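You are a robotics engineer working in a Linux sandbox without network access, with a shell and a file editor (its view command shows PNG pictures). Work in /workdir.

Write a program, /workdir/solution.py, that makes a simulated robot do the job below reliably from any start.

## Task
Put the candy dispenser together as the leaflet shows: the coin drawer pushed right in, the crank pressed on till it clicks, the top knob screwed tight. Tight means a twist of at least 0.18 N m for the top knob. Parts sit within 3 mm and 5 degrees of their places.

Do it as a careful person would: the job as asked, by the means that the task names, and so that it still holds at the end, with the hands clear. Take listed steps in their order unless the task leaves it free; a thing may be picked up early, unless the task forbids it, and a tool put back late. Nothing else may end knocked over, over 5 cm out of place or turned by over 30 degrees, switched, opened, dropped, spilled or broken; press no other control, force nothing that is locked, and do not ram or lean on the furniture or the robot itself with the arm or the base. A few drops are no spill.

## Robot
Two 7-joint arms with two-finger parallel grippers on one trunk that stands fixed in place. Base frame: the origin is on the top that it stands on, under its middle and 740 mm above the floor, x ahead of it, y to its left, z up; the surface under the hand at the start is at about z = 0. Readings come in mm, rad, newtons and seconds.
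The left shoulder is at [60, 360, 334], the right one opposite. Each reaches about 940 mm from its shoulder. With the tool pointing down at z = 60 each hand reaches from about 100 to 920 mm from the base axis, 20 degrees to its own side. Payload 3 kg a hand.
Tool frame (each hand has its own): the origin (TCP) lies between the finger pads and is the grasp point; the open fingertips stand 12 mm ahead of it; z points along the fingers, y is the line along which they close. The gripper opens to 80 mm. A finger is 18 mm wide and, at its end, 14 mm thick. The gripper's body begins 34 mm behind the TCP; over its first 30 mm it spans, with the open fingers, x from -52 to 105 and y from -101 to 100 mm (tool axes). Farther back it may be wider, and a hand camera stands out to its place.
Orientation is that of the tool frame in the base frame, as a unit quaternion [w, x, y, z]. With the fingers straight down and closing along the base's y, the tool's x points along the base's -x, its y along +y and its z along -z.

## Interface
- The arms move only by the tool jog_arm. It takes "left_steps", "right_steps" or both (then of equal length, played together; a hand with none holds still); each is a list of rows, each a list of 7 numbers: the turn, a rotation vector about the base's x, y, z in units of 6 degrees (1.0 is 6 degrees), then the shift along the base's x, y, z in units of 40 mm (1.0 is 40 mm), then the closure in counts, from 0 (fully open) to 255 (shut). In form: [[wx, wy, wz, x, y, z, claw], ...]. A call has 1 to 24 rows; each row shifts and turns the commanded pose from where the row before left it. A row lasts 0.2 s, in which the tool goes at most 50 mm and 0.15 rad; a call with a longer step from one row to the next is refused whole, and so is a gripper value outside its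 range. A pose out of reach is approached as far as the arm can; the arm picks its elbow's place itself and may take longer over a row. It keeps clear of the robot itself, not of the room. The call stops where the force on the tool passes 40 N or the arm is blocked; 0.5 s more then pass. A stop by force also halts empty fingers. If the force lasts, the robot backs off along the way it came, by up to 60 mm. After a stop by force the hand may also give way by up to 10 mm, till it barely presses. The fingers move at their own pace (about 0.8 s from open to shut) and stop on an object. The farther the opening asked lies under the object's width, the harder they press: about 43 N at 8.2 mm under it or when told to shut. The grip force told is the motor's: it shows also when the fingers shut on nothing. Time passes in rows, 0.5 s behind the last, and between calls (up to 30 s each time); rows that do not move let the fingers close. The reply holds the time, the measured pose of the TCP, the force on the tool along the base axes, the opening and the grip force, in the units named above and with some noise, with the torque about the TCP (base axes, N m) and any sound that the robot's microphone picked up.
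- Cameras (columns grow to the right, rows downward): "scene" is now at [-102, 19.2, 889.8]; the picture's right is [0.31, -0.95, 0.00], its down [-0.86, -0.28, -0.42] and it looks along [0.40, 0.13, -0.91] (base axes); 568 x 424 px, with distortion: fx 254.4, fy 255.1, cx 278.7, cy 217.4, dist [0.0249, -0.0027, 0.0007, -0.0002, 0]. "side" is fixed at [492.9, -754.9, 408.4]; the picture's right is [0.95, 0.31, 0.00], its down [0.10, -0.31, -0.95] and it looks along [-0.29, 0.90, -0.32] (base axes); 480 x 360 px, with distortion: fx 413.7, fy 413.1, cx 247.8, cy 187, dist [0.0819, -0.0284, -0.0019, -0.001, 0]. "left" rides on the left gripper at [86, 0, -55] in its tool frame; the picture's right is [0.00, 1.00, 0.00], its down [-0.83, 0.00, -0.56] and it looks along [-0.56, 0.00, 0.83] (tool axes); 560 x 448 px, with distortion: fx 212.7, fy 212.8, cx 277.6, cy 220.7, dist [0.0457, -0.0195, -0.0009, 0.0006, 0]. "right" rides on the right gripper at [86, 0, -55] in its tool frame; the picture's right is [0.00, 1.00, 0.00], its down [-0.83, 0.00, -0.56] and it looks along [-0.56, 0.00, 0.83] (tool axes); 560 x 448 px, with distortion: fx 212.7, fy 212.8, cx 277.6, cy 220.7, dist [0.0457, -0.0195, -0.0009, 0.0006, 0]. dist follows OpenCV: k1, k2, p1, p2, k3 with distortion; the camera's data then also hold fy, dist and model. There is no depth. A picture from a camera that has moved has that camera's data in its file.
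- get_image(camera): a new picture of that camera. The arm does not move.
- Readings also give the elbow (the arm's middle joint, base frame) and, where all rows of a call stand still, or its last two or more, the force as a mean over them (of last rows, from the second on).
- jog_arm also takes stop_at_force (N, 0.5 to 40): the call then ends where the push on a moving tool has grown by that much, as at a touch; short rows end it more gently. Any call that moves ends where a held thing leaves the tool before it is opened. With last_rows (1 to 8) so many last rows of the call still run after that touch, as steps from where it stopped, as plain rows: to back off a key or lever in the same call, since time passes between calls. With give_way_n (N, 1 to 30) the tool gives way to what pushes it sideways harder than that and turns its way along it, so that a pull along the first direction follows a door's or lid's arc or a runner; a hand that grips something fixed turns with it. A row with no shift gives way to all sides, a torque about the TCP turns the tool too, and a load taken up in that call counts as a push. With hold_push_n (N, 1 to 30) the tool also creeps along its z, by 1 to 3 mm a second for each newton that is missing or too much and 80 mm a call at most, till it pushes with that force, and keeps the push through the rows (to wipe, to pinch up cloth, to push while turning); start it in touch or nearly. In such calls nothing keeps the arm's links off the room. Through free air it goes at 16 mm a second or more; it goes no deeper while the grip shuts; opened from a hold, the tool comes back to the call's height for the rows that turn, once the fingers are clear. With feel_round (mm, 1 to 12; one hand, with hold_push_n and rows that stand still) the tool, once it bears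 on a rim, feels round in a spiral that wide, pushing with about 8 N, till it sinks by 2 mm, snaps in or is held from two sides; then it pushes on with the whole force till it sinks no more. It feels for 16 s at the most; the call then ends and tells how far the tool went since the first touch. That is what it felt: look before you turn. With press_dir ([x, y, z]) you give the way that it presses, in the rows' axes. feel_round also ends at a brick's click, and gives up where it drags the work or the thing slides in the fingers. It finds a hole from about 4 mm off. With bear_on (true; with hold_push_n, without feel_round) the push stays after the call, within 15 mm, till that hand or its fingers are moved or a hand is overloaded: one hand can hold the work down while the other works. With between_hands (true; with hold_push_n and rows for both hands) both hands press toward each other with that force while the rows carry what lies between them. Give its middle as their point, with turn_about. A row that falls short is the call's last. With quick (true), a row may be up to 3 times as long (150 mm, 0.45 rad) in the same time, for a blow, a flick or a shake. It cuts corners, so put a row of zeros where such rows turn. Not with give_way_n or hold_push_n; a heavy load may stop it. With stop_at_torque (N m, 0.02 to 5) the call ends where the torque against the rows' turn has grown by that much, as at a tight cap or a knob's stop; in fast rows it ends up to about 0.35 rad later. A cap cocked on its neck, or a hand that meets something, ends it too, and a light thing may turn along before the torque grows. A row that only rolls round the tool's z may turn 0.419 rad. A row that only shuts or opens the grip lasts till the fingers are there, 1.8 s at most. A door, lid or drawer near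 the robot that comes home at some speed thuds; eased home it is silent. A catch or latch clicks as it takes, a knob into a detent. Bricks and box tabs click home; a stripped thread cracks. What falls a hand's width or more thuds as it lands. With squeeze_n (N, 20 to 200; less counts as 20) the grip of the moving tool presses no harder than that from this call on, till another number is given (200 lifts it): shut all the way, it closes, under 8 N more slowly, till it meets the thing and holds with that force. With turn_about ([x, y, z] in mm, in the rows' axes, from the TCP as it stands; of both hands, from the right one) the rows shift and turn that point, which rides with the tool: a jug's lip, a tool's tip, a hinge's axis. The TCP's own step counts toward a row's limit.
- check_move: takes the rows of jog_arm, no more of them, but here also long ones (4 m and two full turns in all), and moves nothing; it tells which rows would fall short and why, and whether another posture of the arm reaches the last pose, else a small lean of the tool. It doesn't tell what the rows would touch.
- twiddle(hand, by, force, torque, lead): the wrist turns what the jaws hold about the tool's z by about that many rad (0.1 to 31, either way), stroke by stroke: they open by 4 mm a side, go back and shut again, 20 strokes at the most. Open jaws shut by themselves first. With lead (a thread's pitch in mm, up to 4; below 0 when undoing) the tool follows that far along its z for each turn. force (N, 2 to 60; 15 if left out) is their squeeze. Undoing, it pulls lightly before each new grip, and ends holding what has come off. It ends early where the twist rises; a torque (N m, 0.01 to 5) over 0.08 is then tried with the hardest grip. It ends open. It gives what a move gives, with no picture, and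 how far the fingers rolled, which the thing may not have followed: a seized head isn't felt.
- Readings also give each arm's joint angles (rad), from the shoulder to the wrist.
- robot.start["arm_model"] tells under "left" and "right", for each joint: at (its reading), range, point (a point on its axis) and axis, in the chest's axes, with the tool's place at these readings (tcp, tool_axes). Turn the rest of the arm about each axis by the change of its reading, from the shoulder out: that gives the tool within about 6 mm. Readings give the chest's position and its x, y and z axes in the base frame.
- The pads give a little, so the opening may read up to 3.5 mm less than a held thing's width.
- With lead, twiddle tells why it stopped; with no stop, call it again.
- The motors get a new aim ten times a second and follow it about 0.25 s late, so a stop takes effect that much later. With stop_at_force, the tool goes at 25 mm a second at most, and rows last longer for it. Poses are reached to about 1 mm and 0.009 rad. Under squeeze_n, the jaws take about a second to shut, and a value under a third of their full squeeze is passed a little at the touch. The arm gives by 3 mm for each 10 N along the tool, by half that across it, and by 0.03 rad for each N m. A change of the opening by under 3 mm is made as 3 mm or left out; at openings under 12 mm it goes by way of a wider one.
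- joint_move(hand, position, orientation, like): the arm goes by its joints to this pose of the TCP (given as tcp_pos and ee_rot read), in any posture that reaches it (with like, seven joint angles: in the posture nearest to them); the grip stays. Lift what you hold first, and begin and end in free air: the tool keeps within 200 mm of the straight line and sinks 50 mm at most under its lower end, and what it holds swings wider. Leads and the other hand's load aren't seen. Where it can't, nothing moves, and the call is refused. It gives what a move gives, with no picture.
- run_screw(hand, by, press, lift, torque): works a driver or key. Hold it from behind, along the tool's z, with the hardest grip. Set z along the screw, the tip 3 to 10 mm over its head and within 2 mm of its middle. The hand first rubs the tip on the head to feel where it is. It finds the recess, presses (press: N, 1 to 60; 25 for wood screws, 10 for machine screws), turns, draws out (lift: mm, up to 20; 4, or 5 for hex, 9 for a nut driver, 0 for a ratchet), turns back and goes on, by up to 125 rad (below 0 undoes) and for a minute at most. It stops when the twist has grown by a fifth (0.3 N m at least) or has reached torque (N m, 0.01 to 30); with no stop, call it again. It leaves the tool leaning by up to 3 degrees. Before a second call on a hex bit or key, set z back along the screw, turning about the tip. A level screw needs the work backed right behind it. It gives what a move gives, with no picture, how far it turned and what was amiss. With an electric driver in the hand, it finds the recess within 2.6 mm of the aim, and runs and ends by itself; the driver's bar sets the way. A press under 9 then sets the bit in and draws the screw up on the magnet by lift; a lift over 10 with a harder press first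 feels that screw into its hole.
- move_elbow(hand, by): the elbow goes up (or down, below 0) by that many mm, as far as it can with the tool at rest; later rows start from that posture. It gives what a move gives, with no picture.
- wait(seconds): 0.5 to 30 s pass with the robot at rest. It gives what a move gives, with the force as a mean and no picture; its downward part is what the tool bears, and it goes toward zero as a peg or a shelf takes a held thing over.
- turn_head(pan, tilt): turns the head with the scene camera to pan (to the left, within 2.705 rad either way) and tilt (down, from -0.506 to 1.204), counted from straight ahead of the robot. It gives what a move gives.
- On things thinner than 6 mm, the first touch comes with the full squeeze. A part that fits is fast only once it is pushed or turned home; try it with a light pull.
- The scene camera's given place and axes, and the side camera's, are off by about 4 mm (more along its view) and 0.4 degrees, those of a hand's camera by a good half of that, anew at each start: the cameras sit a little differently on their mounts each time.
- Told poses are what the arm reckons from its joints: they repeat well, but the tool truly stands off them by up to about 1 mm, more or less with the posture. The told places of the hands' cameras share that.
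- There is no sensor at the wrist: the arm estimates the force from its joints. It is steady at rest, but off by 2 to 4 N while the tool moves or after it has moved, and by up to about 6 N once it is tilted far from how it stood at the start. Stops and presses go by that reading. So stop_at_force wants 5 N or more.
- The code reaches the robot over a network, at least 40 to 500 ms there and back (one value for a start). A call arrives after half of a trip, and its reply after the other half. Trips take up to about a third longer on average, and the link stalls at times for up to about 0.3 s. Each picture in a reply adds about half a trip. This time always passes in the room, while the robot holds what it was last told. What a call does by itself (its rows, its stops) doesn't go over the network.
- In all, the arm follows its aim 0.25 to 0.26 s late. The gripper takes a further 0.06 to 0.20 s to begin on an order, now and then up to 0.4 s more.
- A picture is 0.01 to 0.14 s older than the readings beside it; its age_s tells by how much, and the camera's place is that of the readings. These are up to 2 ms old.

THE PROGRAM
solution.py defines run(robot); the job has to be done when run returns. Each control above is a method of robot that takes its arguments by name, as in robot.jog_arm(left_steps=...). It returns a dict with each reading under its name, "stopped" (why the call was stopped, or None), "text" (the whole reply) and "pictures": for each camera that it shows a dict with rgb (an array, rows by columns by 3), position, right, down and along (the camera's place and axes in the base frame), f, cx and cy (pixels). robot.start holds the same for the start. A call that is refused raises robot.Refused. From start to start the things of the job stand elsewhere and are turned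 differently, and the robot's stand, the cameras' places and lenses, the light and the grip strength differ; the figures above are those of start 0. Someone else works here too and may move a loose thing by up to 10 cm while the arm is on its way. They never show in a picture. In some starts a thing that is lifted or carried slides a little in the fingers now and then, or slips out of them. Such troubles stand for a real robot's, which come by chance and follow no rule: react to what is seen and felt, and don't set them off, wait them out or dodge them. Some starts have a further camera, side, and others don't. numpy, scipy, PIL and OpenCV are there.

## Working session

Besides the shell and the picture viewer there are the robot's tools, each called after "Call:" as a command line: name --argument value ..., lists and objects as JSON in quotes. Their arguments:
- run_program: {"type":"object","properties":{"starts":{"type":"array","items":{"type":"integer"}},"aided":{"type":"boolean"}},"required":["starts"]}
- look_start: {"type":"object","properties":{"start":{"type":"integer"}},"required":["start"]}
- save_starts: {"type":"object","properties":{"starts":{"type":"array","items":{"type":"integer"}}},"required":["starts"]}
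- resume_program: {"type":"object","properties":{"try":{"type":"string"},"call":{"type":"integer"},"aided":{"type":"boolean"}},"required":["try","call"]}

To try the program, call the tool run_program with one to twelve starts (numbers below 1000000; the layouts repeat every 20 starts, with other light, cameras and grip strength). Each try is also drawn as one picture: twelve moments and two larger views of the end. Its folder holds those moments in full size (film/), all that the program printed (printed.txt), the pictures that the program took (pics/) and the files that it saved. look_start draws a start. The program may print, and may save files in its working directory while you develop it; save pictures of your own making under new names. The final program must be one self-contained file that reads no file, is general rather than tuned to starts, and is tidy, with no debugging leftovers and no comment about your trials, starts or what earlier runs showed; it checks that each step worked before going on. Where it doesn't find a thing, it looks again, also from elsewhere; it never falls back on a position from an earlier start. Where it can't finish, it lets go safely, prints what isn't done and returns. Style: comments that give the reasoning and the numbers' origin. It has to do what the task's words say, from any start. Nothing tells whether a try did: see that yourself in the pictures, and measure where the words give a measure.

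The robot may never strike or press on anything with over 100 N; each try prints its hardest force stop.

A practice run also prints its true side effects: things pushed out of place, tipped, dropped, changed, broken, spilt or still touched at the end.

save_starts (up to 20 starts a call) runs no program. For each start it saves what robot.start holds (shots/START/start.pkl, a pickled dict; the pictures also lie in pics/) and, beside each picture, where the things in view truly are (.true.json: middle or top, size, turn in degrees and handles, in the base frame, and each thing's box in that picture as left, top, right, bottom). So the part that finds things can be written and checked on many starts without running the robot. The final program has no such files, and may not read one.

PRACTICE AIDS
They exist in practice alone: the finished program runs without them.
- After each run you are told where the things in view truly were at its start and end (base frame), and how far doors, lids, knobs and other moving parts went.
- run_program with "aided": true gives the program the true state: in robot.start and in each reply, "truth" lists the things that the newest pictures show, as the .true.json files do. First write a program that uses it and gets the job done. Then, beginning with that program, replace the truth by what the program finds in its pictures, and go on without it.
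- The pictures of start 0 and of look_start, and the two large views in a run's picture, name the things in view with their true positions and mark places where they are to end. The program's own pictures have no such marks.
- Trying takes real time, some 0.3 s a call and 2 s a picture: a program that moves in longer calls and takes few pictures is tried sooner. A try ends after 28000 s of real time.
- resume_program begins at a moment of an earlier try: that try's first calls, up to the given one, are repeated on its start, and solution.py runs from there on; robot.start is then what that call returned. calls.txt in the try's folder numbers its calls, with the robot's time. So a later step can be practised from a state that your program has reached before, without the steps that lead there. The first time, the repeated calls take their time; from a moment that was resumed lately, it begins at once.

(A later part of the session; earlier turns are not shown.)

```bash
cd /workdir && cat src/60_survey.py src/70_grips.py
```

```text
# ---------------------------------------------------------------------------
# Looking over the table
# ---------------------------------------------------------------------------

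EYE_HEIGHT = 445.0   # from here a hand's camera covers about 900 x 550 mm, at 2 mm a pixel
FIRST_VIEWS = ((380.0, -470.0), (380.0, 470.0), (380.0, 150.0), (380.0, -150.0))
FURTHER_VIEWS = ((230.0, -190.0), (230.0, 190.0), (560.0, 300.0), (560.0, -300.0), (200.0, 600.0), (200.0, -600.0))


def title_of(name):
    return PARTS[name].title if name in PARTS else name


def view_from(rig, place, heading=math.pi, height=EYE_HEIGHT):
    """A picture straight down from above `place`, clearest towards `heading`; None if no arm gets there."""
    eye = np.array([*place[:2], height])
    offsets = np.array([0, 1, -1, 2, -2, 3, -3, 4, -4, 6]) * 30 * DEG
    tools = [tool_pose([0.0, 0.0, 0.0], heading + offset, 34 * DEG) for offset in offsets]   # the camera's own slant
    tools = [shifted(tool, eye - (tool @ MOUNT)[:3, 3]) for tool in tools]
    plans = rig.plans([[overhead(tool), tool] for tool in tools],
                      [arm for arm in rig.arms if not arm.holds], gap=80.0, load=NO_LOAD, blocks=rig.blocks())
    for plan in plans:
        plan.cost += 0.6 * abs(offsets[plan.index]) + 0.002 * np.linalg.norm((plan.arm.chain.points[1] - eye)[:2])
    try:
        plan = rig.begin(plans)
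    except Trouble:
        return None
    arm = plan.arm
    if np.linalg.norm((arm.other.tool[:3, 3] - eye)[:2]) < 480.0:
        rig.park(arm.other)
    arm.grip(80.0)
    arm.advance(plan.way[1], rest=2)
    view = arm.look()
    arm.back_off()
    return view


def square_up(rig, views, guess):
    """The base's pose from a rough place, but for which of its sides is the front."""
    if "dome" in rig.built:   # by then its turn no longer matters
        return fit(views, topped_edges, pose(guess[:3, 3], rig.places["base"][:3, :3]), [8.0, 8.0, 0.0, 0.0, 0.0, 0.0])
    fits = [fit(views, square_edges, pose(guess[:3, 3], spin(angle * DEG)), [15.0, 15.0, 0.0, 0.0, 0.0, 0.2],
                reach=(14, 9, 6, 4, 2.5, 1.5, 1.5)) for angle in (0, 22, 45, 67)]
    return max(fits, key=lambda found: found.support)


def redness(views, side):
    """How red that side of the base is where the front has its chrome plate; None if it does not show."""
    points = carry(side, [(57.0, y, z) for y in range(-20, 21, 5) for z in range(42, 86, 5)])
    red = seen = 0.0
    for view in views:
        pixels = view.pixels(points)
        weight = np.maximum(unit(view.eye - points) @ side[:3, 0] - 0.1, 0.0) * view.inside(pixels) * ~view.hidden(points)
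        red += (weight * view.sample(pixels[None], colour_kinds(view)["red"])[0]).mean()
        seen += weight.mean()
    return red / seen if seen > 0.05 else None


def find_front(rig, views):
    """Turn the base's frame to its front, the one side that is not red. Sides that do not show are looked at."""
    sides = [rig.places["base"] @ twin for twin in spins(4)]
    looked = []
    while True:
        reds = [redness(views, side) for side in sides]
        unseen = [k for k, red in enumerate(reds) if red is None]
        fronts = [k for k, red in enumerate(reds) if red is not None and red < 0.5] or unseen
        log("front", reds)  #DBG
        if len(fronts) == 1:
            rig.places["base"] = sides[fronts[0]]
            return
        # The side away from the robot is the easier one to get before.
        left = sorted(set(fronts) - set(looked), key=lambda k: -sides[k][0, 0])
        if not left:
            raise Trouble("the base's front does not show")
        looked.append(left[0])
        view = view_from(rig, carry(sides[left[0]], 190.0 * AHEAD), bearing(-sides[left[0]][:3, 0]))
        views = views + [view] * (view is not None)


def middle_of(name, frame):
    return load_balls(name, frame)[:, :3].mean(0) * [1.0, 1.0, 0.0]


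def locate(rig, views, names, jostled=(), bounds=WORKSPACE):
    """Note the places of those things that show clearly. Gives the best guesses for the others.

    The `jostled` parts are looked for near their known places only, which they keep unless they show elsewhere.
    """
    maps = Maps(views, bounds)
    maps.hide(rig.fixed)
    if rig.table is None:
        rig.table = maps.table()
    sought = [name for name in PATTERNS if name in names or name in jostled]
    maps.hide([row for name in rig.places if name not in sought for row in rig.blocks_of(name)])
    allowed = rig.on_table(maps.cells, 10.0) & (room_left(maps.cells[..., None, :], np.zeros(1), rig.fixed) > 15.0)
    doubts = {}
    for name in sought:
        covered = name == "base" and "wheel" in rig.built
        near = name in names or np.linalg.norm(maps.cells - middle_of(name, rig.places[name]), axis=-1) < 80.0
        found = maps.find([TOPPED if "dome" in rig.built else STACKED] if covered else PATTERNS[name], allowed & near)
        log("find", name, found.support, at=(name, found.frame))  #DBG
        if found.support < CLEAR[name] and name in names:
            doubts[name] = found.frame
            continue
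        if name in names or found.support >= CLEAR[name] and has_moved(name, rig.places[name], found.frame):
            rig.places[name] = square_up(rig, views, found.frame).frame if name == "base" else found.frame
        maps.hide(rig.blocks_of(name))
    return doubts


def search(rig, names, first, jostled=()):
    """Find these things from above the places `first`; then from above the best guesses, and from all over the table."""
    views, visited, missing = [], [], list(names)
    further = [place for place in FIRST_VIEWS + FURTHER_VIEWS if place not in first]
    next_places = list(first)
    while missing:
        if not next_places:
            raise Trouble(f"the {title_of(missing[0])} is not to be found")
        visited += next_places
        views += [view for view in (view_from(rig, place) for place in next_places) if view]
        doubts = locate(rig, views, missing, jostled) if views else dict.fromkeys(missing)
        missing = list(doubts)
        guesses = [tuple(frame[:2, 3]) for frame in doubts.values() if frame is not None and len(visited) < 16]
        guesses = [place for place in guesses if min(math.dist(place, other) for other in visited) > 70.0]
        next_places, further = (guesses[:1], further) if guesses else (further[:2], further[2:])
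    if "base" in names and "dome" not in rig.built:
        find_front(rig, views)


def fit_globe(views, middle):
    """The globe's pose near that place, whichever way it lies; None if it does not show."""
    # On its foot, the middle of its sphere is 47 mm high; on any other side, 58 to 60 mm.
    standing, lying = (best_fit(views, lambda eye, up: ball(np.zeros(3), GLOBE_RADIUS, eye, DARK), pose(middle + height * UP),
                                [8.0, 8.0, 0.7, 0.0, 0.0, 0.0], reach=(14, 9, 6, 4, 2.5, 1.5)) for height in (47.2, 59.0))
    axes = [spin(heading) @ turn(tilt * ASIDE) for tilt in np.arange(30, 181, 10) * DEG
            for heading in np.linspace(0.0, 2 * math.pi, max(1, round(36 * math.sin(tilt))), endpoint=False)]
    fits = [fit(views, fallen_globe_edges, lying.frame @ pose(rotation=axis), [0.0, 0.0, 0.0, 0.05, 0.05, 0.0], (4,), 5.0)
            for axis in axes]
    fits = [fit(views, fallen_globe_edges, found.frame, [1.0, 1.0, 1.0, 0.1, 0.1, 0.0], (4, 2.5, 1.5, 1.5), 5.0)
            for found in [standing, *sorted(fits, key=lambda found: -found.support)[:20]]]
    best = max(fits, key=lambda found: found.support)
    log("axis", len(views), standing.support, lying.support, fits[0].support, sorted({(round(f.support, 2), round(tilt_of(f.frame) / DEG / 5) * 5, round(bearing(f.frame[:3, 2]) / DEG / 5) * 5) for f in fits})[::-1][:6])  #DBG
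    if max(standing.support, lying.support) < 0.2:
        return None
    if best is fits[0]:
        return pose(best.frame[:3, 3] * [1.0, 1.0, 0.0])
    return tipped_globe(best.frame[:3, 3], bearing(best.frame[:3, 2]), tilt_of(best.frame))


def measure_globe(rig):
    """Look at the globe from close by all round: after a fall it may lie on any side."""
    middle = middle_of("globe", rig.places["globe"])
    views = [view_from(rig, middle - 95.0 * level(heading), heading, 275.0) for heading in np.arange(4) * 90 * DEG]
    frame = fit_globe([view for view in views if view], middle)
    if frame is None:
        raise Trouble("the globe does not show from close by")
    rig.places["globe"] = frame
    log("globe", round(tilt_of(frame) / DEG), _S["T"].get("globe", {}).get("tilt"), at=("globe", frame))  #DBG


def find_again(rig, name):
    """Find a thing anew, and the parts that it may have knocked against. Repeated setbacks call for more views."""
    place = rig.missing[name][:2]
    jostled = [other for other in rig.places
               if other in PARTS and other != name and math.dist(rig.places[other][:2, 3], place) < 350.0]
    search(rig, [name], [tuple(place), *FIRST_VIEWS * (rig.setbacks % 3 == 0 < rig.setbacks)], jostled)
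    if name == "globe":
        measure_globe(rig)
    del rig.missing[name]


def has_moved(name, before, now):
    """Whether two poses of a part differ by more than those found by its pattern do."""
    distance = math.dist(middle_of(name, before), middle_of(name, now))
    if name == "globe":   # being clear, it shows only vaguely
        return distance > 26.0
    return distance > 14.0 or all(apart(before @ twin, now)[1] > 0.35 for twin in PARTS[name].twins)


def check_place(rig, view, name):
    """See that neither the part has been moved, nor a tall one into the hand's way. Tells whether the part shows."""
    bounds = rig.places[name][:2, 3] + np.array([[-190.0], [190.0]])
    near = [other for other in {name, "globe"} & set(rig.places) if apart(rig.places[other], rig.places[name])[0] < 300.0]
    before = dict(rig.places)
    doubts = locate(rig, [view], near, bounds=bounds)
    moved = [other for other in near if has_moved(other, before[other], rig.places[other])]
    rig.places = before | {other: rig.places[other] for other in moved}
    if moved:
        raise Trouble(f"the {title_of(moved[0])} has been moved")
    return name not in doubts


def measure_base(rig, views):
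    """The base's pose from close views."""
    edges, turns = (topped_edges, 0.0) if "dome" in rig.built else (base_edges, 0.1)
    spread, reach = [5.0, 5.0, 0.7, 0.0, 0.0, turns], (9, 6, 4, 2.5, 1.5, 1.5)
    found = fit(views, edges, rig.places["base"], spread, reach)
    if found.support < 0.45:
        found = best_fit(views, edges, rig.places["base"], spread, apart_by=7.0, reach=reach)
    log("base", found.support, found.count, at=("base", found.frame))  #DBG
    if found.support < 0.25 or found.count < 40:
        rig.missing["base"] = rig.places["base"][:3, 3]
        raise Trouble("the base is not where it was")
    rig.places["base"] = shifted(found.frame, -found.frame[2, 3] * UP)   # its height is known better than it is seen
    return rig.places["base"]


def survey(rig):
    """Find out where the hands' cameras truly sit, and where everything is."""
    for arm in rig.arms:
        arm.mount = true_mount(rig.reply["pictures"][arm.name], arm.gap).frame
    for arm in rig.arms:
        arm.follow(shifted(overhead(arm.tool), 70.0 * UP))
    search(rig, list(PATTERNS), FIRST_VIEWS)


# ---------------------------------------------------------------------------
# How each part is held, and the way that it takes to its seat
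# ---------------------------------------------------------------------------

HOVER = 65.0   # mm over a grip from which the hand's camera has the whole part in view
ROD_OPENING = 44.0
THREADED = ("wheel", "guard", "dome", "knob")   # these have a hub, whose bore leaves the rod 0.3 mm a side
LEANS = (-33 * DEG, 53 * DEG)   # beyond these, the camera or the hand's back meets the table
NECK_OUT_OF_REACH = 100 * DEG   # the tilt from which the globe overhangs its neck


class Grip:
    """The tool's pose in the part's frame, the opening to come with, and the width between the pads."""

    def __init__(self, tool, opening, width, cost=0.0):
        self.tool, self.opening, self.width, self.cost = tool, opening, width, cost


def over(point, floor, heading, lean):
    """A tool pose above `point` whose fingers' lowest corner (9 x 12.3 mm from the TCP) is at height `floor`."""
    return tool_pose([*point, floor + 12.3 * math.cos(lean) + 9.0 * abs(math.sin(lean))], heading, lean)


def crank_grips(frame):
    """Across the ends of its bar, so that the pads line it up. The leans are those that it has on the pin."""
    grips, middle = [], carry(frame, 21.3 * AHEAD)
    for twin in PARTS["crank"].twins:
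        for lean in (33, 41, 60):
            tool = frame @ twin @ tool_pose([0.0, 0.0, 0.0], math.pi, lean * DEG)
            if tool[2, 2] < 0.0 and LEANS[0] < math.asin(tool[2, 0]) < LEANS[1]:
                tool = over(middle[:2], max(middle[2] - 11.0, 1.2), bearing(tool[:3, 0]), math.asin(tool[2, 0]))
                grips.append(Grip(inverse(frame) @ tool, 70.0, 46.0))
    return grips


def round_grips(name, leans):
    """Rings are taken by their wall: they are wider than the jaws open, and the gasket would squash."""
    radius, floor, opening, width = {
        "wheel": (0.0, 10.5, 50.0, 22.0), "guard": (0.0, 4.0, 50.0, 22.0), "gasket": (44.5, 1.2, 32.0, 7.0),
        "globe": (0.0, 99.4, 80.0, 66.0), "ring": (37.6, 4.0, 30.0, 6.0), "dome": (0.0, 16.5, 56.0, 27.0),
        "knob": (0.0, 8.0, 56.0, 27.0)}[name]
    headings = (-90, 90) if radius else range(0, 120, 15) if name in ("wheel", "guard") else (0,)
    # The globe's neck is only 6 mm high, and a leaning finger touches it with a corner.
    grips = [Grip(over((radius, 0.0), floor, heading * DEG, lean * DEG), opening, width, abs(lean) / 12.0 * (name == "globe"))
             for heading in headings for lean in leans]
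    if len(leans) > 1 and name in THREADED:
        # Close to an obstacle, a hub can be had with more lean, a little higher up, by the pads' lowest corners.
        grips += [Grip(over(-short * level(heading * DEG)[:2], max(floor, least), heading * DEG, lean * DEG), opening, width, 1.5)
                  for heading in headings for lean, short, least in ((-38, 0.0, 12.5), (57, 5.0, 8.5))]
    return grips


def seating_grips(name, frame):
    """The grips with which the part, lying at `frame`, can be brought to its seat.

    The rod is longer than the fingers. With a lean of over 45 degrees it passes between the
    hand's body and its camera, so whatever has to go far down the rod is held that way.
    """
    if name == "drawer":
        return [Grip(over((19.0, 0.0), 1.8, math.pi, 45 * DEG), 44.0, 15.0)]
    if name == "crank":
        return crank_grips(frame)
    return round_grips(name, (47,) if name in ("wheel", "guard", "gasket") else (0,))


def fetching_grips(name, frame, leans):
    """The grips that are good enough to move the part to another place on the table."""
    if name == "drawer":     # by its handle, across its tray, or by its back wall
        holds = [((17.0, 0.0), 1.8, 0, 44.0, 15.0), ((-20.0, 0.0), 3.0, 0, 80.0, 58.0), ((-53.0, 0.0), 6.0, 90, 24.0, 3.0)]
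    elif name == "crank":    # by the ends of its bar, or across one of them
        middle, _, height = carry(resting(frame), 21.3 * AHEAD)
        holds = [((middle, 0.0), max(height - 9.0, 1.2), 0, 70.0, 46.0)]
        holds += [((middle, side * 19.0), max(height - 9.0, 1.2), 90, 40.0, 13.0) for side in (-1, 1)]
    elif is_tipped(name, frame):   # by its neck, which alone can stand it up, or else by the 7 mm high wall of its foot
        by_foot = [Grip(pose(rotation=turn(math.pi * AHEAD)) @ over((38.3, 0.0), -6.0, side * 90 * DEG, lean * DEG), 26.0, 5.0,
                        6.0 + abs(lean) / 40.0) for side in (-1, 1) for lean in leans]
        return by_foot + round_grips(name, leans) * (tilt_of(frame) < NECK_OUT_OF_REACH)
    else:
        return round_grips(name, leans)
    to_part = inverse(resting(frame))
    return [Grip(to_part @ over(point, floor, (heading + side) * DEG, lean * DEG), opening, width, cost=0.4 * k)
            for k, (point, floor, heading, opening, width) in enumerate(holds) for side in (0, 180) for lean in leans
            # Fingers on the drawer's handle must not lean over its front plate.
            if not (name == "drawer" and k == 0 and lean * math.cos(side * DEG) > 16)]


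def resting(frame):
    """The same height and tilt, but at the origin, with the y axis (which is level) along y."""
    return pose(frame[2, 3] * UP, spin(math.pi / 2 - bearing(frame[:3, 1])) @ frame[:3, :3])


# How high over its seat a part is let go: where the rod would reach the hand, or a finger the base.
LET_GO = {"wheel": 72.0, "guard": 56.0, "gasket": 2.5, "globe": 0.0, "ring": 3.0, "dome": 0.0, "knob": 0.0}


def route(name):
    """The part's poses in the base's frame, from where it waits while the base is measured to where it is let go."""
    seat = PARTS[name].seat
    if name == "drawer":   # it passes the crank's pin by 8 mm; the hand's back would meet the base on the last 22 mm
        return [shifted(seat, [76.0, 0.0, 35.0]), shifted(seat, [76.0, 0.0, -seat[2, 3]]),
                shifted(seat, 60.0 * AHEAD), shifted(seat, 22.0 * AHEAD)]
    if name == "crank":
        return [shifted(seat, 50.0 * AHEAD), shifted(seat, 16.0 * AHEAD), seat]
    return [shifted(seat, (ROD_TOP + 20.0 - seat[2, 3]) * UP), shifted(seat, LET_GO[name] * UP)]


def pick_ways(name, frame, held):
    """Straight down to a grip or, for a leaning hand, also along its fingers, under what overhangs."""
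    tool, load = frame @ inverse(held), load_balls(name, held)
    hover, back = shifted(tool, HOVER * UP), tool @ pose(-170.0 * UP)
    straight = [overhead(hover, load), overhead(hover, load), hover, tool]
    slanting = [overhead(back, load), back, tool @ pose(-HOVER * UP), tool]
    if is_tipped(name, frame):   # on any other way, a finger would hook it by its opening
        return [slanting]
    return [straight, slanting] if tool[2, 2] > -0.95 else [straight]


def lookouts(tool, base):
    """Two poses beside `tool` from which the camera sees the rod past the load, from ways 90 degrees apart."""
    camera = tool @ MOUNT
    ahead = level(bearing(camera[:3, 2]))
    shift = (base[:3, 3] - camera[:3, 3]) * [1.0, 1.0, 0.0] - 50.0 * ahead
    return [shifted(tool, shift + side * 52.0 * np.cross(UP, ahead)) for side in (-1, 1)]


def rod_tools(base, leans):
    """Tool poses on the rod. At this height its end stays 12 mm short of the hand's body."""
    return [tool_pose(carry(base, 246.0 * UP), heading * DEG, lean * DEG)
            for heading in range(0, 360, 30) for lean in leans]


def pushing_tool(base, out):
    """The pose at which the shut fingertips touch the drawer's handle while it is `out` mm short of home."""
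    return base @ shifted(PARTS["drawer"].seat, (22.6 + out) * AHEAD) @ seating_grips("drawer", None)[0].tool


def seat_way(name, base, twin, held):
    """The tool's way when it holds the part at `held` and sets it turned by `twin`."""
    tools = [base @ stop @ twin @ inverse(held) for stop in route(name)]
    load = load_balls(name, held)
    if name in ("drawer", "crank"):   # the drawer hides the base from above, unless it is tipped aside
        lookout = tools[0] @ pose(rotation=turn(-32 * DEG * ASIDE * (name == "drawer")))
        return [overhead(lookout, load), overhead(tools[0], load), *tools]
    tools = lookouts(tools[0], base) + tools
    return [overhead(tools[0], load), *tools]
```

```bash
cd /workdir && cat src/75_plans.py src/77_station.py src/80_steps.py
```

```text
# ---------------------------------------------------------------------------
# Choosing the arm, the grip and, where need be, a better place for a part
# ---------------------------------------------------------------------------

def grouped(grips):
    """The grips that come with the same opening, so that they can be planned together."""
    return [[grip for grip in grips if grip.opening == opening] for opening in {grip.opening for grip in grips}]


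def pick_plans(rig, name, frame, grips, arms=None):
    """Plans that come down on the part at `frame`, the best first. Each tells its grip."""
    twins = [pose()] if name == "crank" else PARTS[name].twins
    found = []
    for group in grouped(grips):
        offers = [(way, grip) for grip in group for twin in twins for way in pick_ways(name, frame @ twin, inverse(grip.tool))]
        for plan in rig.plans([way for way, _ in offers], arms, gap=group[0].opening, load=NO_LOAD,
                              blocks=rig.blocks((name,))):
            plan.grip = offers[plan.index][1]
            plan.cost += plan.grip.cost
            found.append(plan)
    return sorted(found, key=lambda plan: plan.cost)


def grasping_plans(rig, name, enough=0.0):
    """Plans that get hold of the part in any way. Further leans are tried till one costs less than `enough`."""
    frame, found = rig.places[name], []
    for leans in ((0,), (-27, -14, 15, 30, 42, 51), (-32, -21, -7, 7, 22, 36, 46)):
        found += pick_plans(rig, name, frame, fetching_grips(name, frame, leans))
        if found and min(plan.cost for plan in found) < (enough if len(leans) == 1 else 4.0):
            break
    return sorted(found, key=lambda plan: plan.cost)


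def holding_plans(rig, work, base):
    """Plans for the other arm to take the rod while the arm of `work` is on the last stretch of its way."""
    worker = work.arm.balls(work.path[-3:])
    ways = [[overhead(tool @ pose(-60.0 * UP)), tool @ pose(-60.0 * UP), tool] for tool in rod_tools(base, (-25, 0, 30))]
    return work.arm.other.plans(ways, ROD_OPENING, NO_LOAD, rig.blocks(("base", "crank")), worker, rig.base_blocks(base))


def seat_plans(rig, name, base, held, width, arms=None):
    """Plans that bring the part, held at `held`, to its seat. Each tells how the part is turned there."""
    twins = PARTS[name].twins
    found = rig.plans([seat_way(name, base, twin, held) for twin in twins], arms, gap=width + 16.0,
                      load=load_balls(name, held), blocks=rig.blocks((name, "base")), tall=rig.base_blocks(base))
    for plan in found:
        plan.twin = twins[plan.index]
    if name == "crank":
        found = [plan for arm in rig.arms for plan in [plan for plan in found if plan.arm is arm][:3]]
        for plan in found:
            plan.cost += min((hold.cost for hold in holding_plans(rig, plan, base)), default=math.inf)
        found = sorted((plan for plan in found if plan.cost < math.inf), key=lambda plan: plan.cost)
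    return found


def seating_costs(rig, name, frame, base):
    """What it costs to seat the part, for each pair of an arm and a grip that can do it."""
    costs = {}
    for grip in seating_grips(name, frame):
        for plan in seat_plans(rig, name, base, inverse(grip.tool), grip.width)[::-1]:
            costs[plan.arm, grip] = plan.cost
    return costs


def direct_plans(rig, name, frame, costs):
    """Plans that pick the part up at `frame` such that it can be seated without a change of grip."""
    found = []
    for arm in rig.arms:
        for plan in pick_plans(rig, name, frame, [grip for user, grip in costs if user is arm], [arm]):
            plan.cost += costs[arm, plan.grip]
            found.append(plan)
    return sorted(found, key=lambda plan: plan.cost)


def free_spots(rig, name, near, reserved):
    """Places on the table with room round them and within easy reach, the best first."""
    spots = np.array([(x, y, 0.0) for x in range(170, 620, 30) for y in range(-540, 541, 30)])
    spots = spots[rig.on_table(spots, 90.0)]
    blocks = rig.blocks((name,)) + rig.fixed + list(reserved)
    size = np.max(np.linalg.norm(PARTS[name].balls[:, :2], axis=1) + PARTS[name].balls[:, 3])
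    for_part = room_left(spots[:, None] + 5 * UP, np.array([size]), blocks)
    for_hand = room_left(spots[:, None] + 90 * UP, np.zeros(1), blocks, enough=190.0)
    reach = np.min([np.linalg.norm((spots - arm.chain.points[1])[:, :2], axis=1) for arm in rig.arms], 0)
    merit = (np.minimum(for_part, 50.0) + 0.6 * np.minimum(for_hand, 190.0) - 0.5 * np.maximum(400.0 - reach, 0.0)
             - 0.04 * np.linalg.norm(spots[:, :2] - near[:2], axis=1))
    chosen = []
    for k in np.argsort(-merit):
        if for_part[k] > 18.0 and all(np.linalg.norm(spots[k] - spot) > 65.0 for spot in chosen):
            chosen.append(spots[k])
    return chosen[:14]


def turns_on_table(name, frame, spot):
    """The poses in which the part can be laid down at that spot: as it lies now but turned, the globe more upright."""
    if is_tipped(name, frame):
        return [pose(spot)] + [tipped_globe(spot, heading * DEG, tilt * DEG) for heading in range(0, 360, 60) for tilt in (63, 84)]
    count = 12 if name in ("drawer", "crank") else 1
    return [shifted(twin @ resting(frame), spot) for twin in spins(count)]


def fetch_plans(rig, name, base, reserved):
    """Plans that pick the part up to lay it where a direct plan works. Each tells that pose."""
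    frame, picks = rig.places[name], {}
    costs = seating_costs(rig, name, frame, base)
    for plan in grasping_plans(rig, name) if costs else []:
        picks.setdefault((plan.arm, plan.grip), plan)
    picks = [plan for arm in rig.arms for plan in [plan for plan in picks.values() if plan.arm is arm][:4]]
    found = []
    for tried, spot in enumerate(free_spots(rig, name, frame[:3, 3], reserved) if picks else []):
        for goal in turns_on_table(name, frame, spot):
            if is_tipped(name, goal):   # from there it has yet to be stood up by its neck
                onward = [6.0 + tilt_of(goal) + plan.cost for plan in pick_plans(rig, name, goal, round_grips(name, (42,)))]
            else:
                onward = [plan.cost for plan in direct_plans(rig, name, goal, costs)]
            for pick in picks if onward else []:
                for plan in pick_plans(rig, name, goal, [pick.grip], [pick.arm])[:1]:
                    option = Plan(pick.arm, pick.index, pick.way, pick.path, pick.cost + plan.cost + onward[0])
                    option.grip, option.goal = pick.grip, goal
                    found.append(option)
        if found and (tried > 4 or min(plan.cost for plan in found) < min(pick.cost for pick in picks) + 1.0 + 0.7 * tried):
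            break
    return sorted(found, key=lambda plan: plan.cost)


# ---------------------------------------------------------------------------
# Where the base is worked on
# ---------------------------------------------------------------------------

BASE_RADIUS = 80.0   # to its corners
BASE_LIFT = 8.0      # it is carried so low that a slip does no harm


class Station:
    """A pose for the base, and the parts that must be moved out of the way first."""

    def __init__(self, frame, hindering, cost):
        self.frame, self.hindering, self.cost = frame, hindering, cost

    def reserved(self, rig):
        """The room that the base needs on its way there, and the hand and wrist before its front."""
        way = [between(rig.places["base"], self.frame, share) for share in np.linspace(0.0, 1.0, 8)]
        return ([block(frame, radius=BASE_RADIUS + 10.0, top=30.0) for frame in way] + rig.base_blocks(self.frame)
                + [block(self.frame, (150, 150), 0, 30.0, (210, 0))])


def picking_cost(rig, name):
    """What it costs to get hold of the part at all. Mostly an upright hand will do."""
    return min((plan.cost for plan in grasping_plans(rig, name, enough=1.5)), default=math.inf)


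def working_cost(rig, base, hindering=()):
    """How awkward the work is with the base at that pose; infinite if some of it cannot be done."""
    present, cost = rig.places, 0.0
    rig.places = {name: frame for name, frame in present.items() if name not in hindering} | {"base": base}
    try:
        # The gasket goes deepest down the rod and the globe is the bulkiest: where they can be seated, all can.
        for name in ("drawer", "crank", "gasket", "globe"):
            if name in present and cost < math.inf:
                cost += min(seating_costs(rig, name, present[name], base).values(), default=math.inf)
        for name, frame in rig.places.items():
            if name in PARTS and apart(frame, base)[0] < 230.0 and cost < math.inf:
                cost += 0.3 * picking_cost(rig, name)
    finally:
        rig.places = present
    return cost


def stations(rig):
    """Stations at which a hand can get before the base's front, the most promising first."""
    present = rig.places["base"][:3, 3]
    spots = np.array([present] + [(x, y, 0.0) for x in range(210, 600, 25) for y in range(-500, 501, 25)])
    spots = spots[rig.on_table(spots, 130.0) & (np.linalg.norm(spots - present, axis=1) < 420.0)]
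    ways = present + np.linspace(0.0, 1.0, 16)[:, None] * (spots[:, None] - present)
    frames = np.array([[shifted(twin, spot) for twin in spins(24)] for spot in spots])
    held = inverse(seating_grips("drawer", None)[0].tool)
    tools, load = frames @ route("drawer")[1] @ inverse(held), load_balls("drawer", held)

    def in_the_way(blocks, of_hand=True):
        room = room_left(ways[:, :, None], np.array([BASE_RADIUS]), blocks)
        # The base may stand close to a thing where it is, so long as it moves away from it.
        blocked = (room < np.minimum(room[:, :1] - 1.0, 10.0)).any(1) | (room[:, -1] < 15.0)
        return blocked[:, None] | (of_hand & (rig.arms[0].hand_room(tools, 32.0, load, blocks) < 8.0))

    fixed = rig.blocks(("base", *PARTS))
    costs = np.where(in_the_way(fixed + rig.fixed) | ~rig.on_table(tools[..., :3, 3], 20.0), math.inf,
                     np.linalg.norm(spots - present, axis=1)[:, None] / 200.0)
    hinders = {name: in_the_way(rig.blocks_of(name), name != "drawer") for name in rig.places if name in PARTS}
    for name, hindered in hinders.items():
        costs[hindered] += (6.0 if name == "globe" else 2.0) + 0.3 * picking_cost(rig, name)   # a dropped globe rolls away
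    order = [k for k in zip(*np.unravel_index(np.argsort(costs, None), costs.shape)) if costs[k] < math.inf]
    found = {}
    for first in range(0, len(order), 300):
        batch = order[first:first + 300]
        if len(found) > 60 and costs[batch[0]] > sorted(found.values())[30]:
            break
        for plan in rig.plans([[tools[k]] for k in batch], gap=32.0, load=load, blocks=fixed):
            found.setdefault(batch[plan.index], costs[batch[plan.index]] + 3.0 * plan.cost)
    return [Station(frames[k], [name for name in hinders if hinders[name][k]], costs[k])
            for k in sorted(found, key=found.get)]


def carrying_plans(rig, goal):
    """Plans that take the base by its rod and set it down at `goal`."""
    present, ways = rig.places["base"], []
    for tool in rod_tools(present, (0,)):
        end = goal @ inverse(present) @ tool
        ways.append([overhead(tool), tool, shifted(tool, BASE_LIFT * UP), shifted(end, BASE_LIFT * UP), end, overhead(end)])
    return rig.plans(ways, gap=ROD_OPENING, load=NO_LOAD, blocks=rig.blocks(("base",)))


def best_station(rig, content):
    """The best station; None if the work costs less than `content` where the base is, or nothing is better."""
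    least, best, tried = working_cost(rig, rig.places["base"]), None, []
    log("here", least)  #DBG
    for station in stations(rig) if least > content else []:
        if any(np.all(np.less(apart(station.frame, other), (40.0, 0.3))) for other in tried):
            continue
        tried.append(station.frame)
        plans = carrying_plans(rig, station.frame)
        cost = station.cost + plans[0].cost + working_cost(rig, station.frame, station.hindering) if plans else math.inf
        log("station", station.frame[:2, 3], round(bearing(station.frame[:3, 0]) / DEG), station.hindering, round(station.cost, 1), round(cost, 1))  #DBG
        if cost + 1.0 < least:
            least, best = cost + 1.0, station
        if least < 5.0 + 0.6 * len(tried):
            break
    if least == math.inf:
        raise Trouble("there is no place for the base at which the hands can work")
    return best


# ---------------------------------------------------------------------------
# Taking a part, laying it down, and moving the base
# ---------------------------------------------------------------------------

def measure_lying(name, views, guess):
    """The pose of a part on the table: only its place and its turn about the upright are open."""
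    rest, edges = resting(guess), PARTS[name].edges
    to_part = inverse(rest)
    turns = 0.2 if len(PARTS[name].twins) < 24 else 0.0
    found = best_fit(views, lambda eye, up: edges(carry(to_part, eye), rest[2, :3]).placed(rest), guess @ to_part,
                     [6.0, 6.0, 0.02, 0.0, 0.0, turns], reach=(9, 6, 4, 2.5, 1.5, 1.5))
    return Fit(found.frame @ rest, found.support, found.count)


def measure_held(arm, view):
    """Where the part sits in the hand. Between flat pads it can slide along them and turn about their line."""
    edges, held, to_part = PARTS[arm.holds].edges, arm.held, inverse(arm.held)

    def shape(eye, up):
        return edges(carry(to_part, eye), to_part[:3, :3] @ up).placed(held)

    spread = [1.5, 0.3, 1.5, 0.01, 0.03, 0.01]
    found = fit([view], shape, view.tool, spread, reach=(4, 2.5, 1.5, 1.5))
    starts = [(x, 0.0, z, 0.0, swing, 0.0) for x, z, swing in (
        (4, 0, 0), (-4, 0, 0), (0, 4, 0), (0, -3, 0), (0, 8, 0), (0, 0, 0.15), (0, 0, -0.15), (0, 0, 0.35), (0, 0, -0.35))]
    slid = max((fit([view], shape, nudged(view.tool, np.array(start)), 3 * np.array(spread)) for start in starts),
               key=lambda other: other.support)
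    log("in hand", arm.holds, arm.gap, *[(round(f.support, 2), f.count, (inverse(view.tool) @ f.frame)[:3, 3], turn_vector((inverse(view.tool) @ f.frame)[:3, :3]) / DEG) for f in (found, slid)], at=(arm.holds, view.tool @ held))  #DBG
    if slid.support > found.support + (0.3 if arm.holds == "crank" else 0.15):   # its chrome shows few true edges
        found = slid
    frame = found.frame @ held
    if arm.holds in ("wheel", "guard"):   # a round hub can also roll between them
        frame = fit([view], edges, frame, [0.3, 0.3, 0.3, 0.0, 0.0, 0.2], reach=(9, 6, 4, 2.5, 1.5, 1.5)).frame
    return inverse(view.tool) @ frame


def check_grip(arm, view):
    """Follow a small slide of the part in the fingers; after a large one, its way must be planned anew."""
    held, arm.held = arm.held, measure_held(arm, view)
    if any(np.greater(apart(held, arm.held), (6.0, 0.1))):
        raise Trouble("it slid in the fingers")


def come_down(arm, tool, back=UP):
    """Go on to a pose against the way `back`, the last stretch by feel; gives how far short of it something was met."""
    arm.advance(shifted(tool, 26.0 * unit(back)), pace=1.5 * SLOW, rest=1)
    arm.way_back.insert(0, arm.tool)
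    short = arm.creep(tool, force=8.0, pace=2.5)
    if not short and not arm.holds and apart(arm.tool, tool)[0] > 0.7:
        arm.settle(tool)
    return short


def shut_on(rig, arm, name, grip, tool):
    """Shut the jaws on a part for which `tool` is the exact pose.

    They line it up between them, so the hand's small error counts only along the pads.
    """
    error = inverse(arm.tool) @ tool
    arm.held = pose(error[:3, 3] * [1.0, 0.0, 1.0], turn(turn_vector(error[:3, :3]) * ASIDE)) @ inverse(grip.tool)
    if not arm.seize(name, grip.width):
        arm.grip(grip.opening)   # as they came, so that nothing stays wedged between them
        raise Trouble("the jaws did not shut on it")
    del rig.places[name], rig.missing[name]


def look_closely(rig, arm, name):
    """The part's pose as seen from just before the grip. A tipped globe has just been measured from all round."""
    if is_tipped(name, rig.places[name]):
        return rig.places[name]
    view = arm.look()
    found = measure_lying(name, [view], rig.places[name])
    log("lying", name, found.support, found.count, at=(name, found.frame))  #DBG
    # Dark edges in shadow show badly, so the pattern has a say too; but it cannot tell whether the globe stands.
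    if found.support < 0.35 and (name == "globe" and not rig.setbacks or not check_place(rig, view, name)):
        raise Trouble("it is not where it was")
    return found.frame


def take(rig, name, plans):
    """Pick the part up by the best of the plans, after a close look. Gives that plan."""
    rig.missing[name] = middle_of(name, rig.places[name])
    plan = rig.begin(plans)
    arm, (top, above, hover, tool) = plan.arm, plan.way
    log("take", name, arm.name, "lean", round(math.asin(tool[2, 0]) / DEG), "cost", plan.cost)  #DBG
    arm.set_gap(plan.grip.opening)
    arm.follow(top, rest=2)
    check_place(rig, arm.look(), name)
    arm.advance(above)
    arm.advance(hover, rest=2)
    frame = look_closely(rig, arm, name)
    back, tool = (hover - tool)[:3, 3], frame @ inverse(rig.places[name]) @ tool
    rig.places[name] = arm.came_from = frame
    if come_down(arm, tool, back) > 1.0:
        raise Trouble("a finger met something on the way down")
    shut_on(rig, arm, name, plan.grip, tool)
    arm.back_off()
    return plan


def lay_down(rig, arm, goals):
    """Lay what the hand holds on the table, at the first of these poses that it can get to."""
    name = arm.holds
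    twins = [pose()] if name == "crank" else PARTS[name].twins
    offers = (rig.plans([way for twin in twins for way in pick_ways(name, goal @ twin, arm.held)], [arm],
                        gap=arm.gap + 20.0, load=NO_LOAD, blocks=rig.blocks()) for goal in goals)
    _, above, hover, tool = rig.begin(next(filter(None, offers), [])).way
    arm.advance(above)
    arm.advance(hover)
    rolls = is_tipped(name, arm.came_from)   # so it must not be dragged, and has to be found anew
    if come_down(arm, shifted(tool, 0.5 * UP), UP if rolls else (hover - tool)[:3, 3]) > 14.0:
        raise Trouble("something lies where it was to be laid down")
    rig.places[name] = tool @ arm.held
    log("laid", name, round(tilt_of(rig.places[name]) / DEG), "lean", round(math.asin(tool[2, 0]) / DEG), "short", apart(arm.tool, tool)[0], at=(name, rig.places[name]))  #DBG
    if rolls:
        rig.missing[name] = middle_of(name, rig.places[name])
        del arm.way_back[0]   # the way out leads along the fingers
    arm.release()
    arm.back_off()


def put_back(rig, arm):
    """Lay what the hand holds where it came from, or else on any free spot."""
    name, frame = arm.holds, arm.came_from
    spots = free_spots(rig, name, frame[:3, 3], Station(rig.places["base"], [], 0.0).reserved(rig))
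    goals = [goal for spot in spots for goal in turns_on_table(name, frame, spot)]
    lay_down(rig, arm, [frame] * (rig.setbacks < 3) + goals)


def move_part(rig, name, base, reserved=()):
    """Lay the part where it can be picked up with a grip that seats it. Neighbours that hem it in go first."""
    frame = rig.places[name]
    distances = {other: apart(rig.places[other], frame)[0] for other in rig.places if other in PARTS and other != name}
    neighbours = sorted((other for other in distances if distances[other] < 200.0), key=distances.get)
    plans = fetch_plans(rig, name, base, reserved)
    while neighbours and not plans:
        other = neighbours.pop(0)
        aside = fetch_plans(rig, other, base, [*reserved, block(frame, radius=150.0, top=30.0)])
        if aside:
            plan = take(rig, other, aside)
            lay_down(rig, plan.arm, [plan.goal])
            plans = fetch_plans(rig, name, base, reserved)
    plan = take(rig, name, plans)
    lay_down(rig, plan.arm, [plan.goal])


def pick_up(rig, name):
    """Take the part with a grip that can seat it. Gives the arm."""
    for _ in range(3):
        costs = seating_costs(rig, name, rig.places[name], rig.places["base"])
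        plans = direct_plans(rig, name, rig.places[name], costs)
        if plans:
            return take(rig, name, plans).arm
        if costs:
            move_part(rig, name, rig.places["base"])
        else:
            place_base(rig)
    raise Trouble("no grip on it would bring it to its seat")


def carry_base(rig, goal):
    """Take the base by its rod and set it down at `goal`."""
    plan = rig.begin(carrying_plans(rig, goal))
    arm, (top, tool, lifted, arrived, end, above_end), planned = plan.arm, plan.way, rig.places["base"]
    arm.set_gap(ROD_OPENING)
    arm.follow(top, rest=2)
    shift = (measure_base(rig, [arm.look()]) - planned)[:3, 3]
    rig.missing["base"] = planned[:3, 3]
    come_down(arm, shifted(tool, shift))
    if not arm.seize("base", 6.0):
        raise Trouble("the jaws did not shut on the base's rod")
    arm.way_back, rig.missing["base"] = [], goal[:3, 3]
    arm.settle(shifted(lifted, shift), pace=SLOW / 2)   # the arm gives under its weight
    arm.follow(arrived, pace=1.5 * SLOW, rest=1)
    arm.follow(end, pace=CREEP)
    rig.places["base"] = goal
    arm.release()
    arm.back_off()
    find_again(rig, "base")   # it may have turned in the grip


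def place_base(rig):
    """See that the base stands where the hands can get at its front and over its rod."""
    for content in (5.0, 9.0, 14.0):
        station = best_station(rig, content)
        if station is None:
            return
        for name in station.hindering:
            move_part(rig, name, station.frame, station.reserved(rig))
        if any(np.greater(apart(station.frame, rig.places["base"]), (10.0, 0.1))):
            carry_base(rig, station.frame)
```

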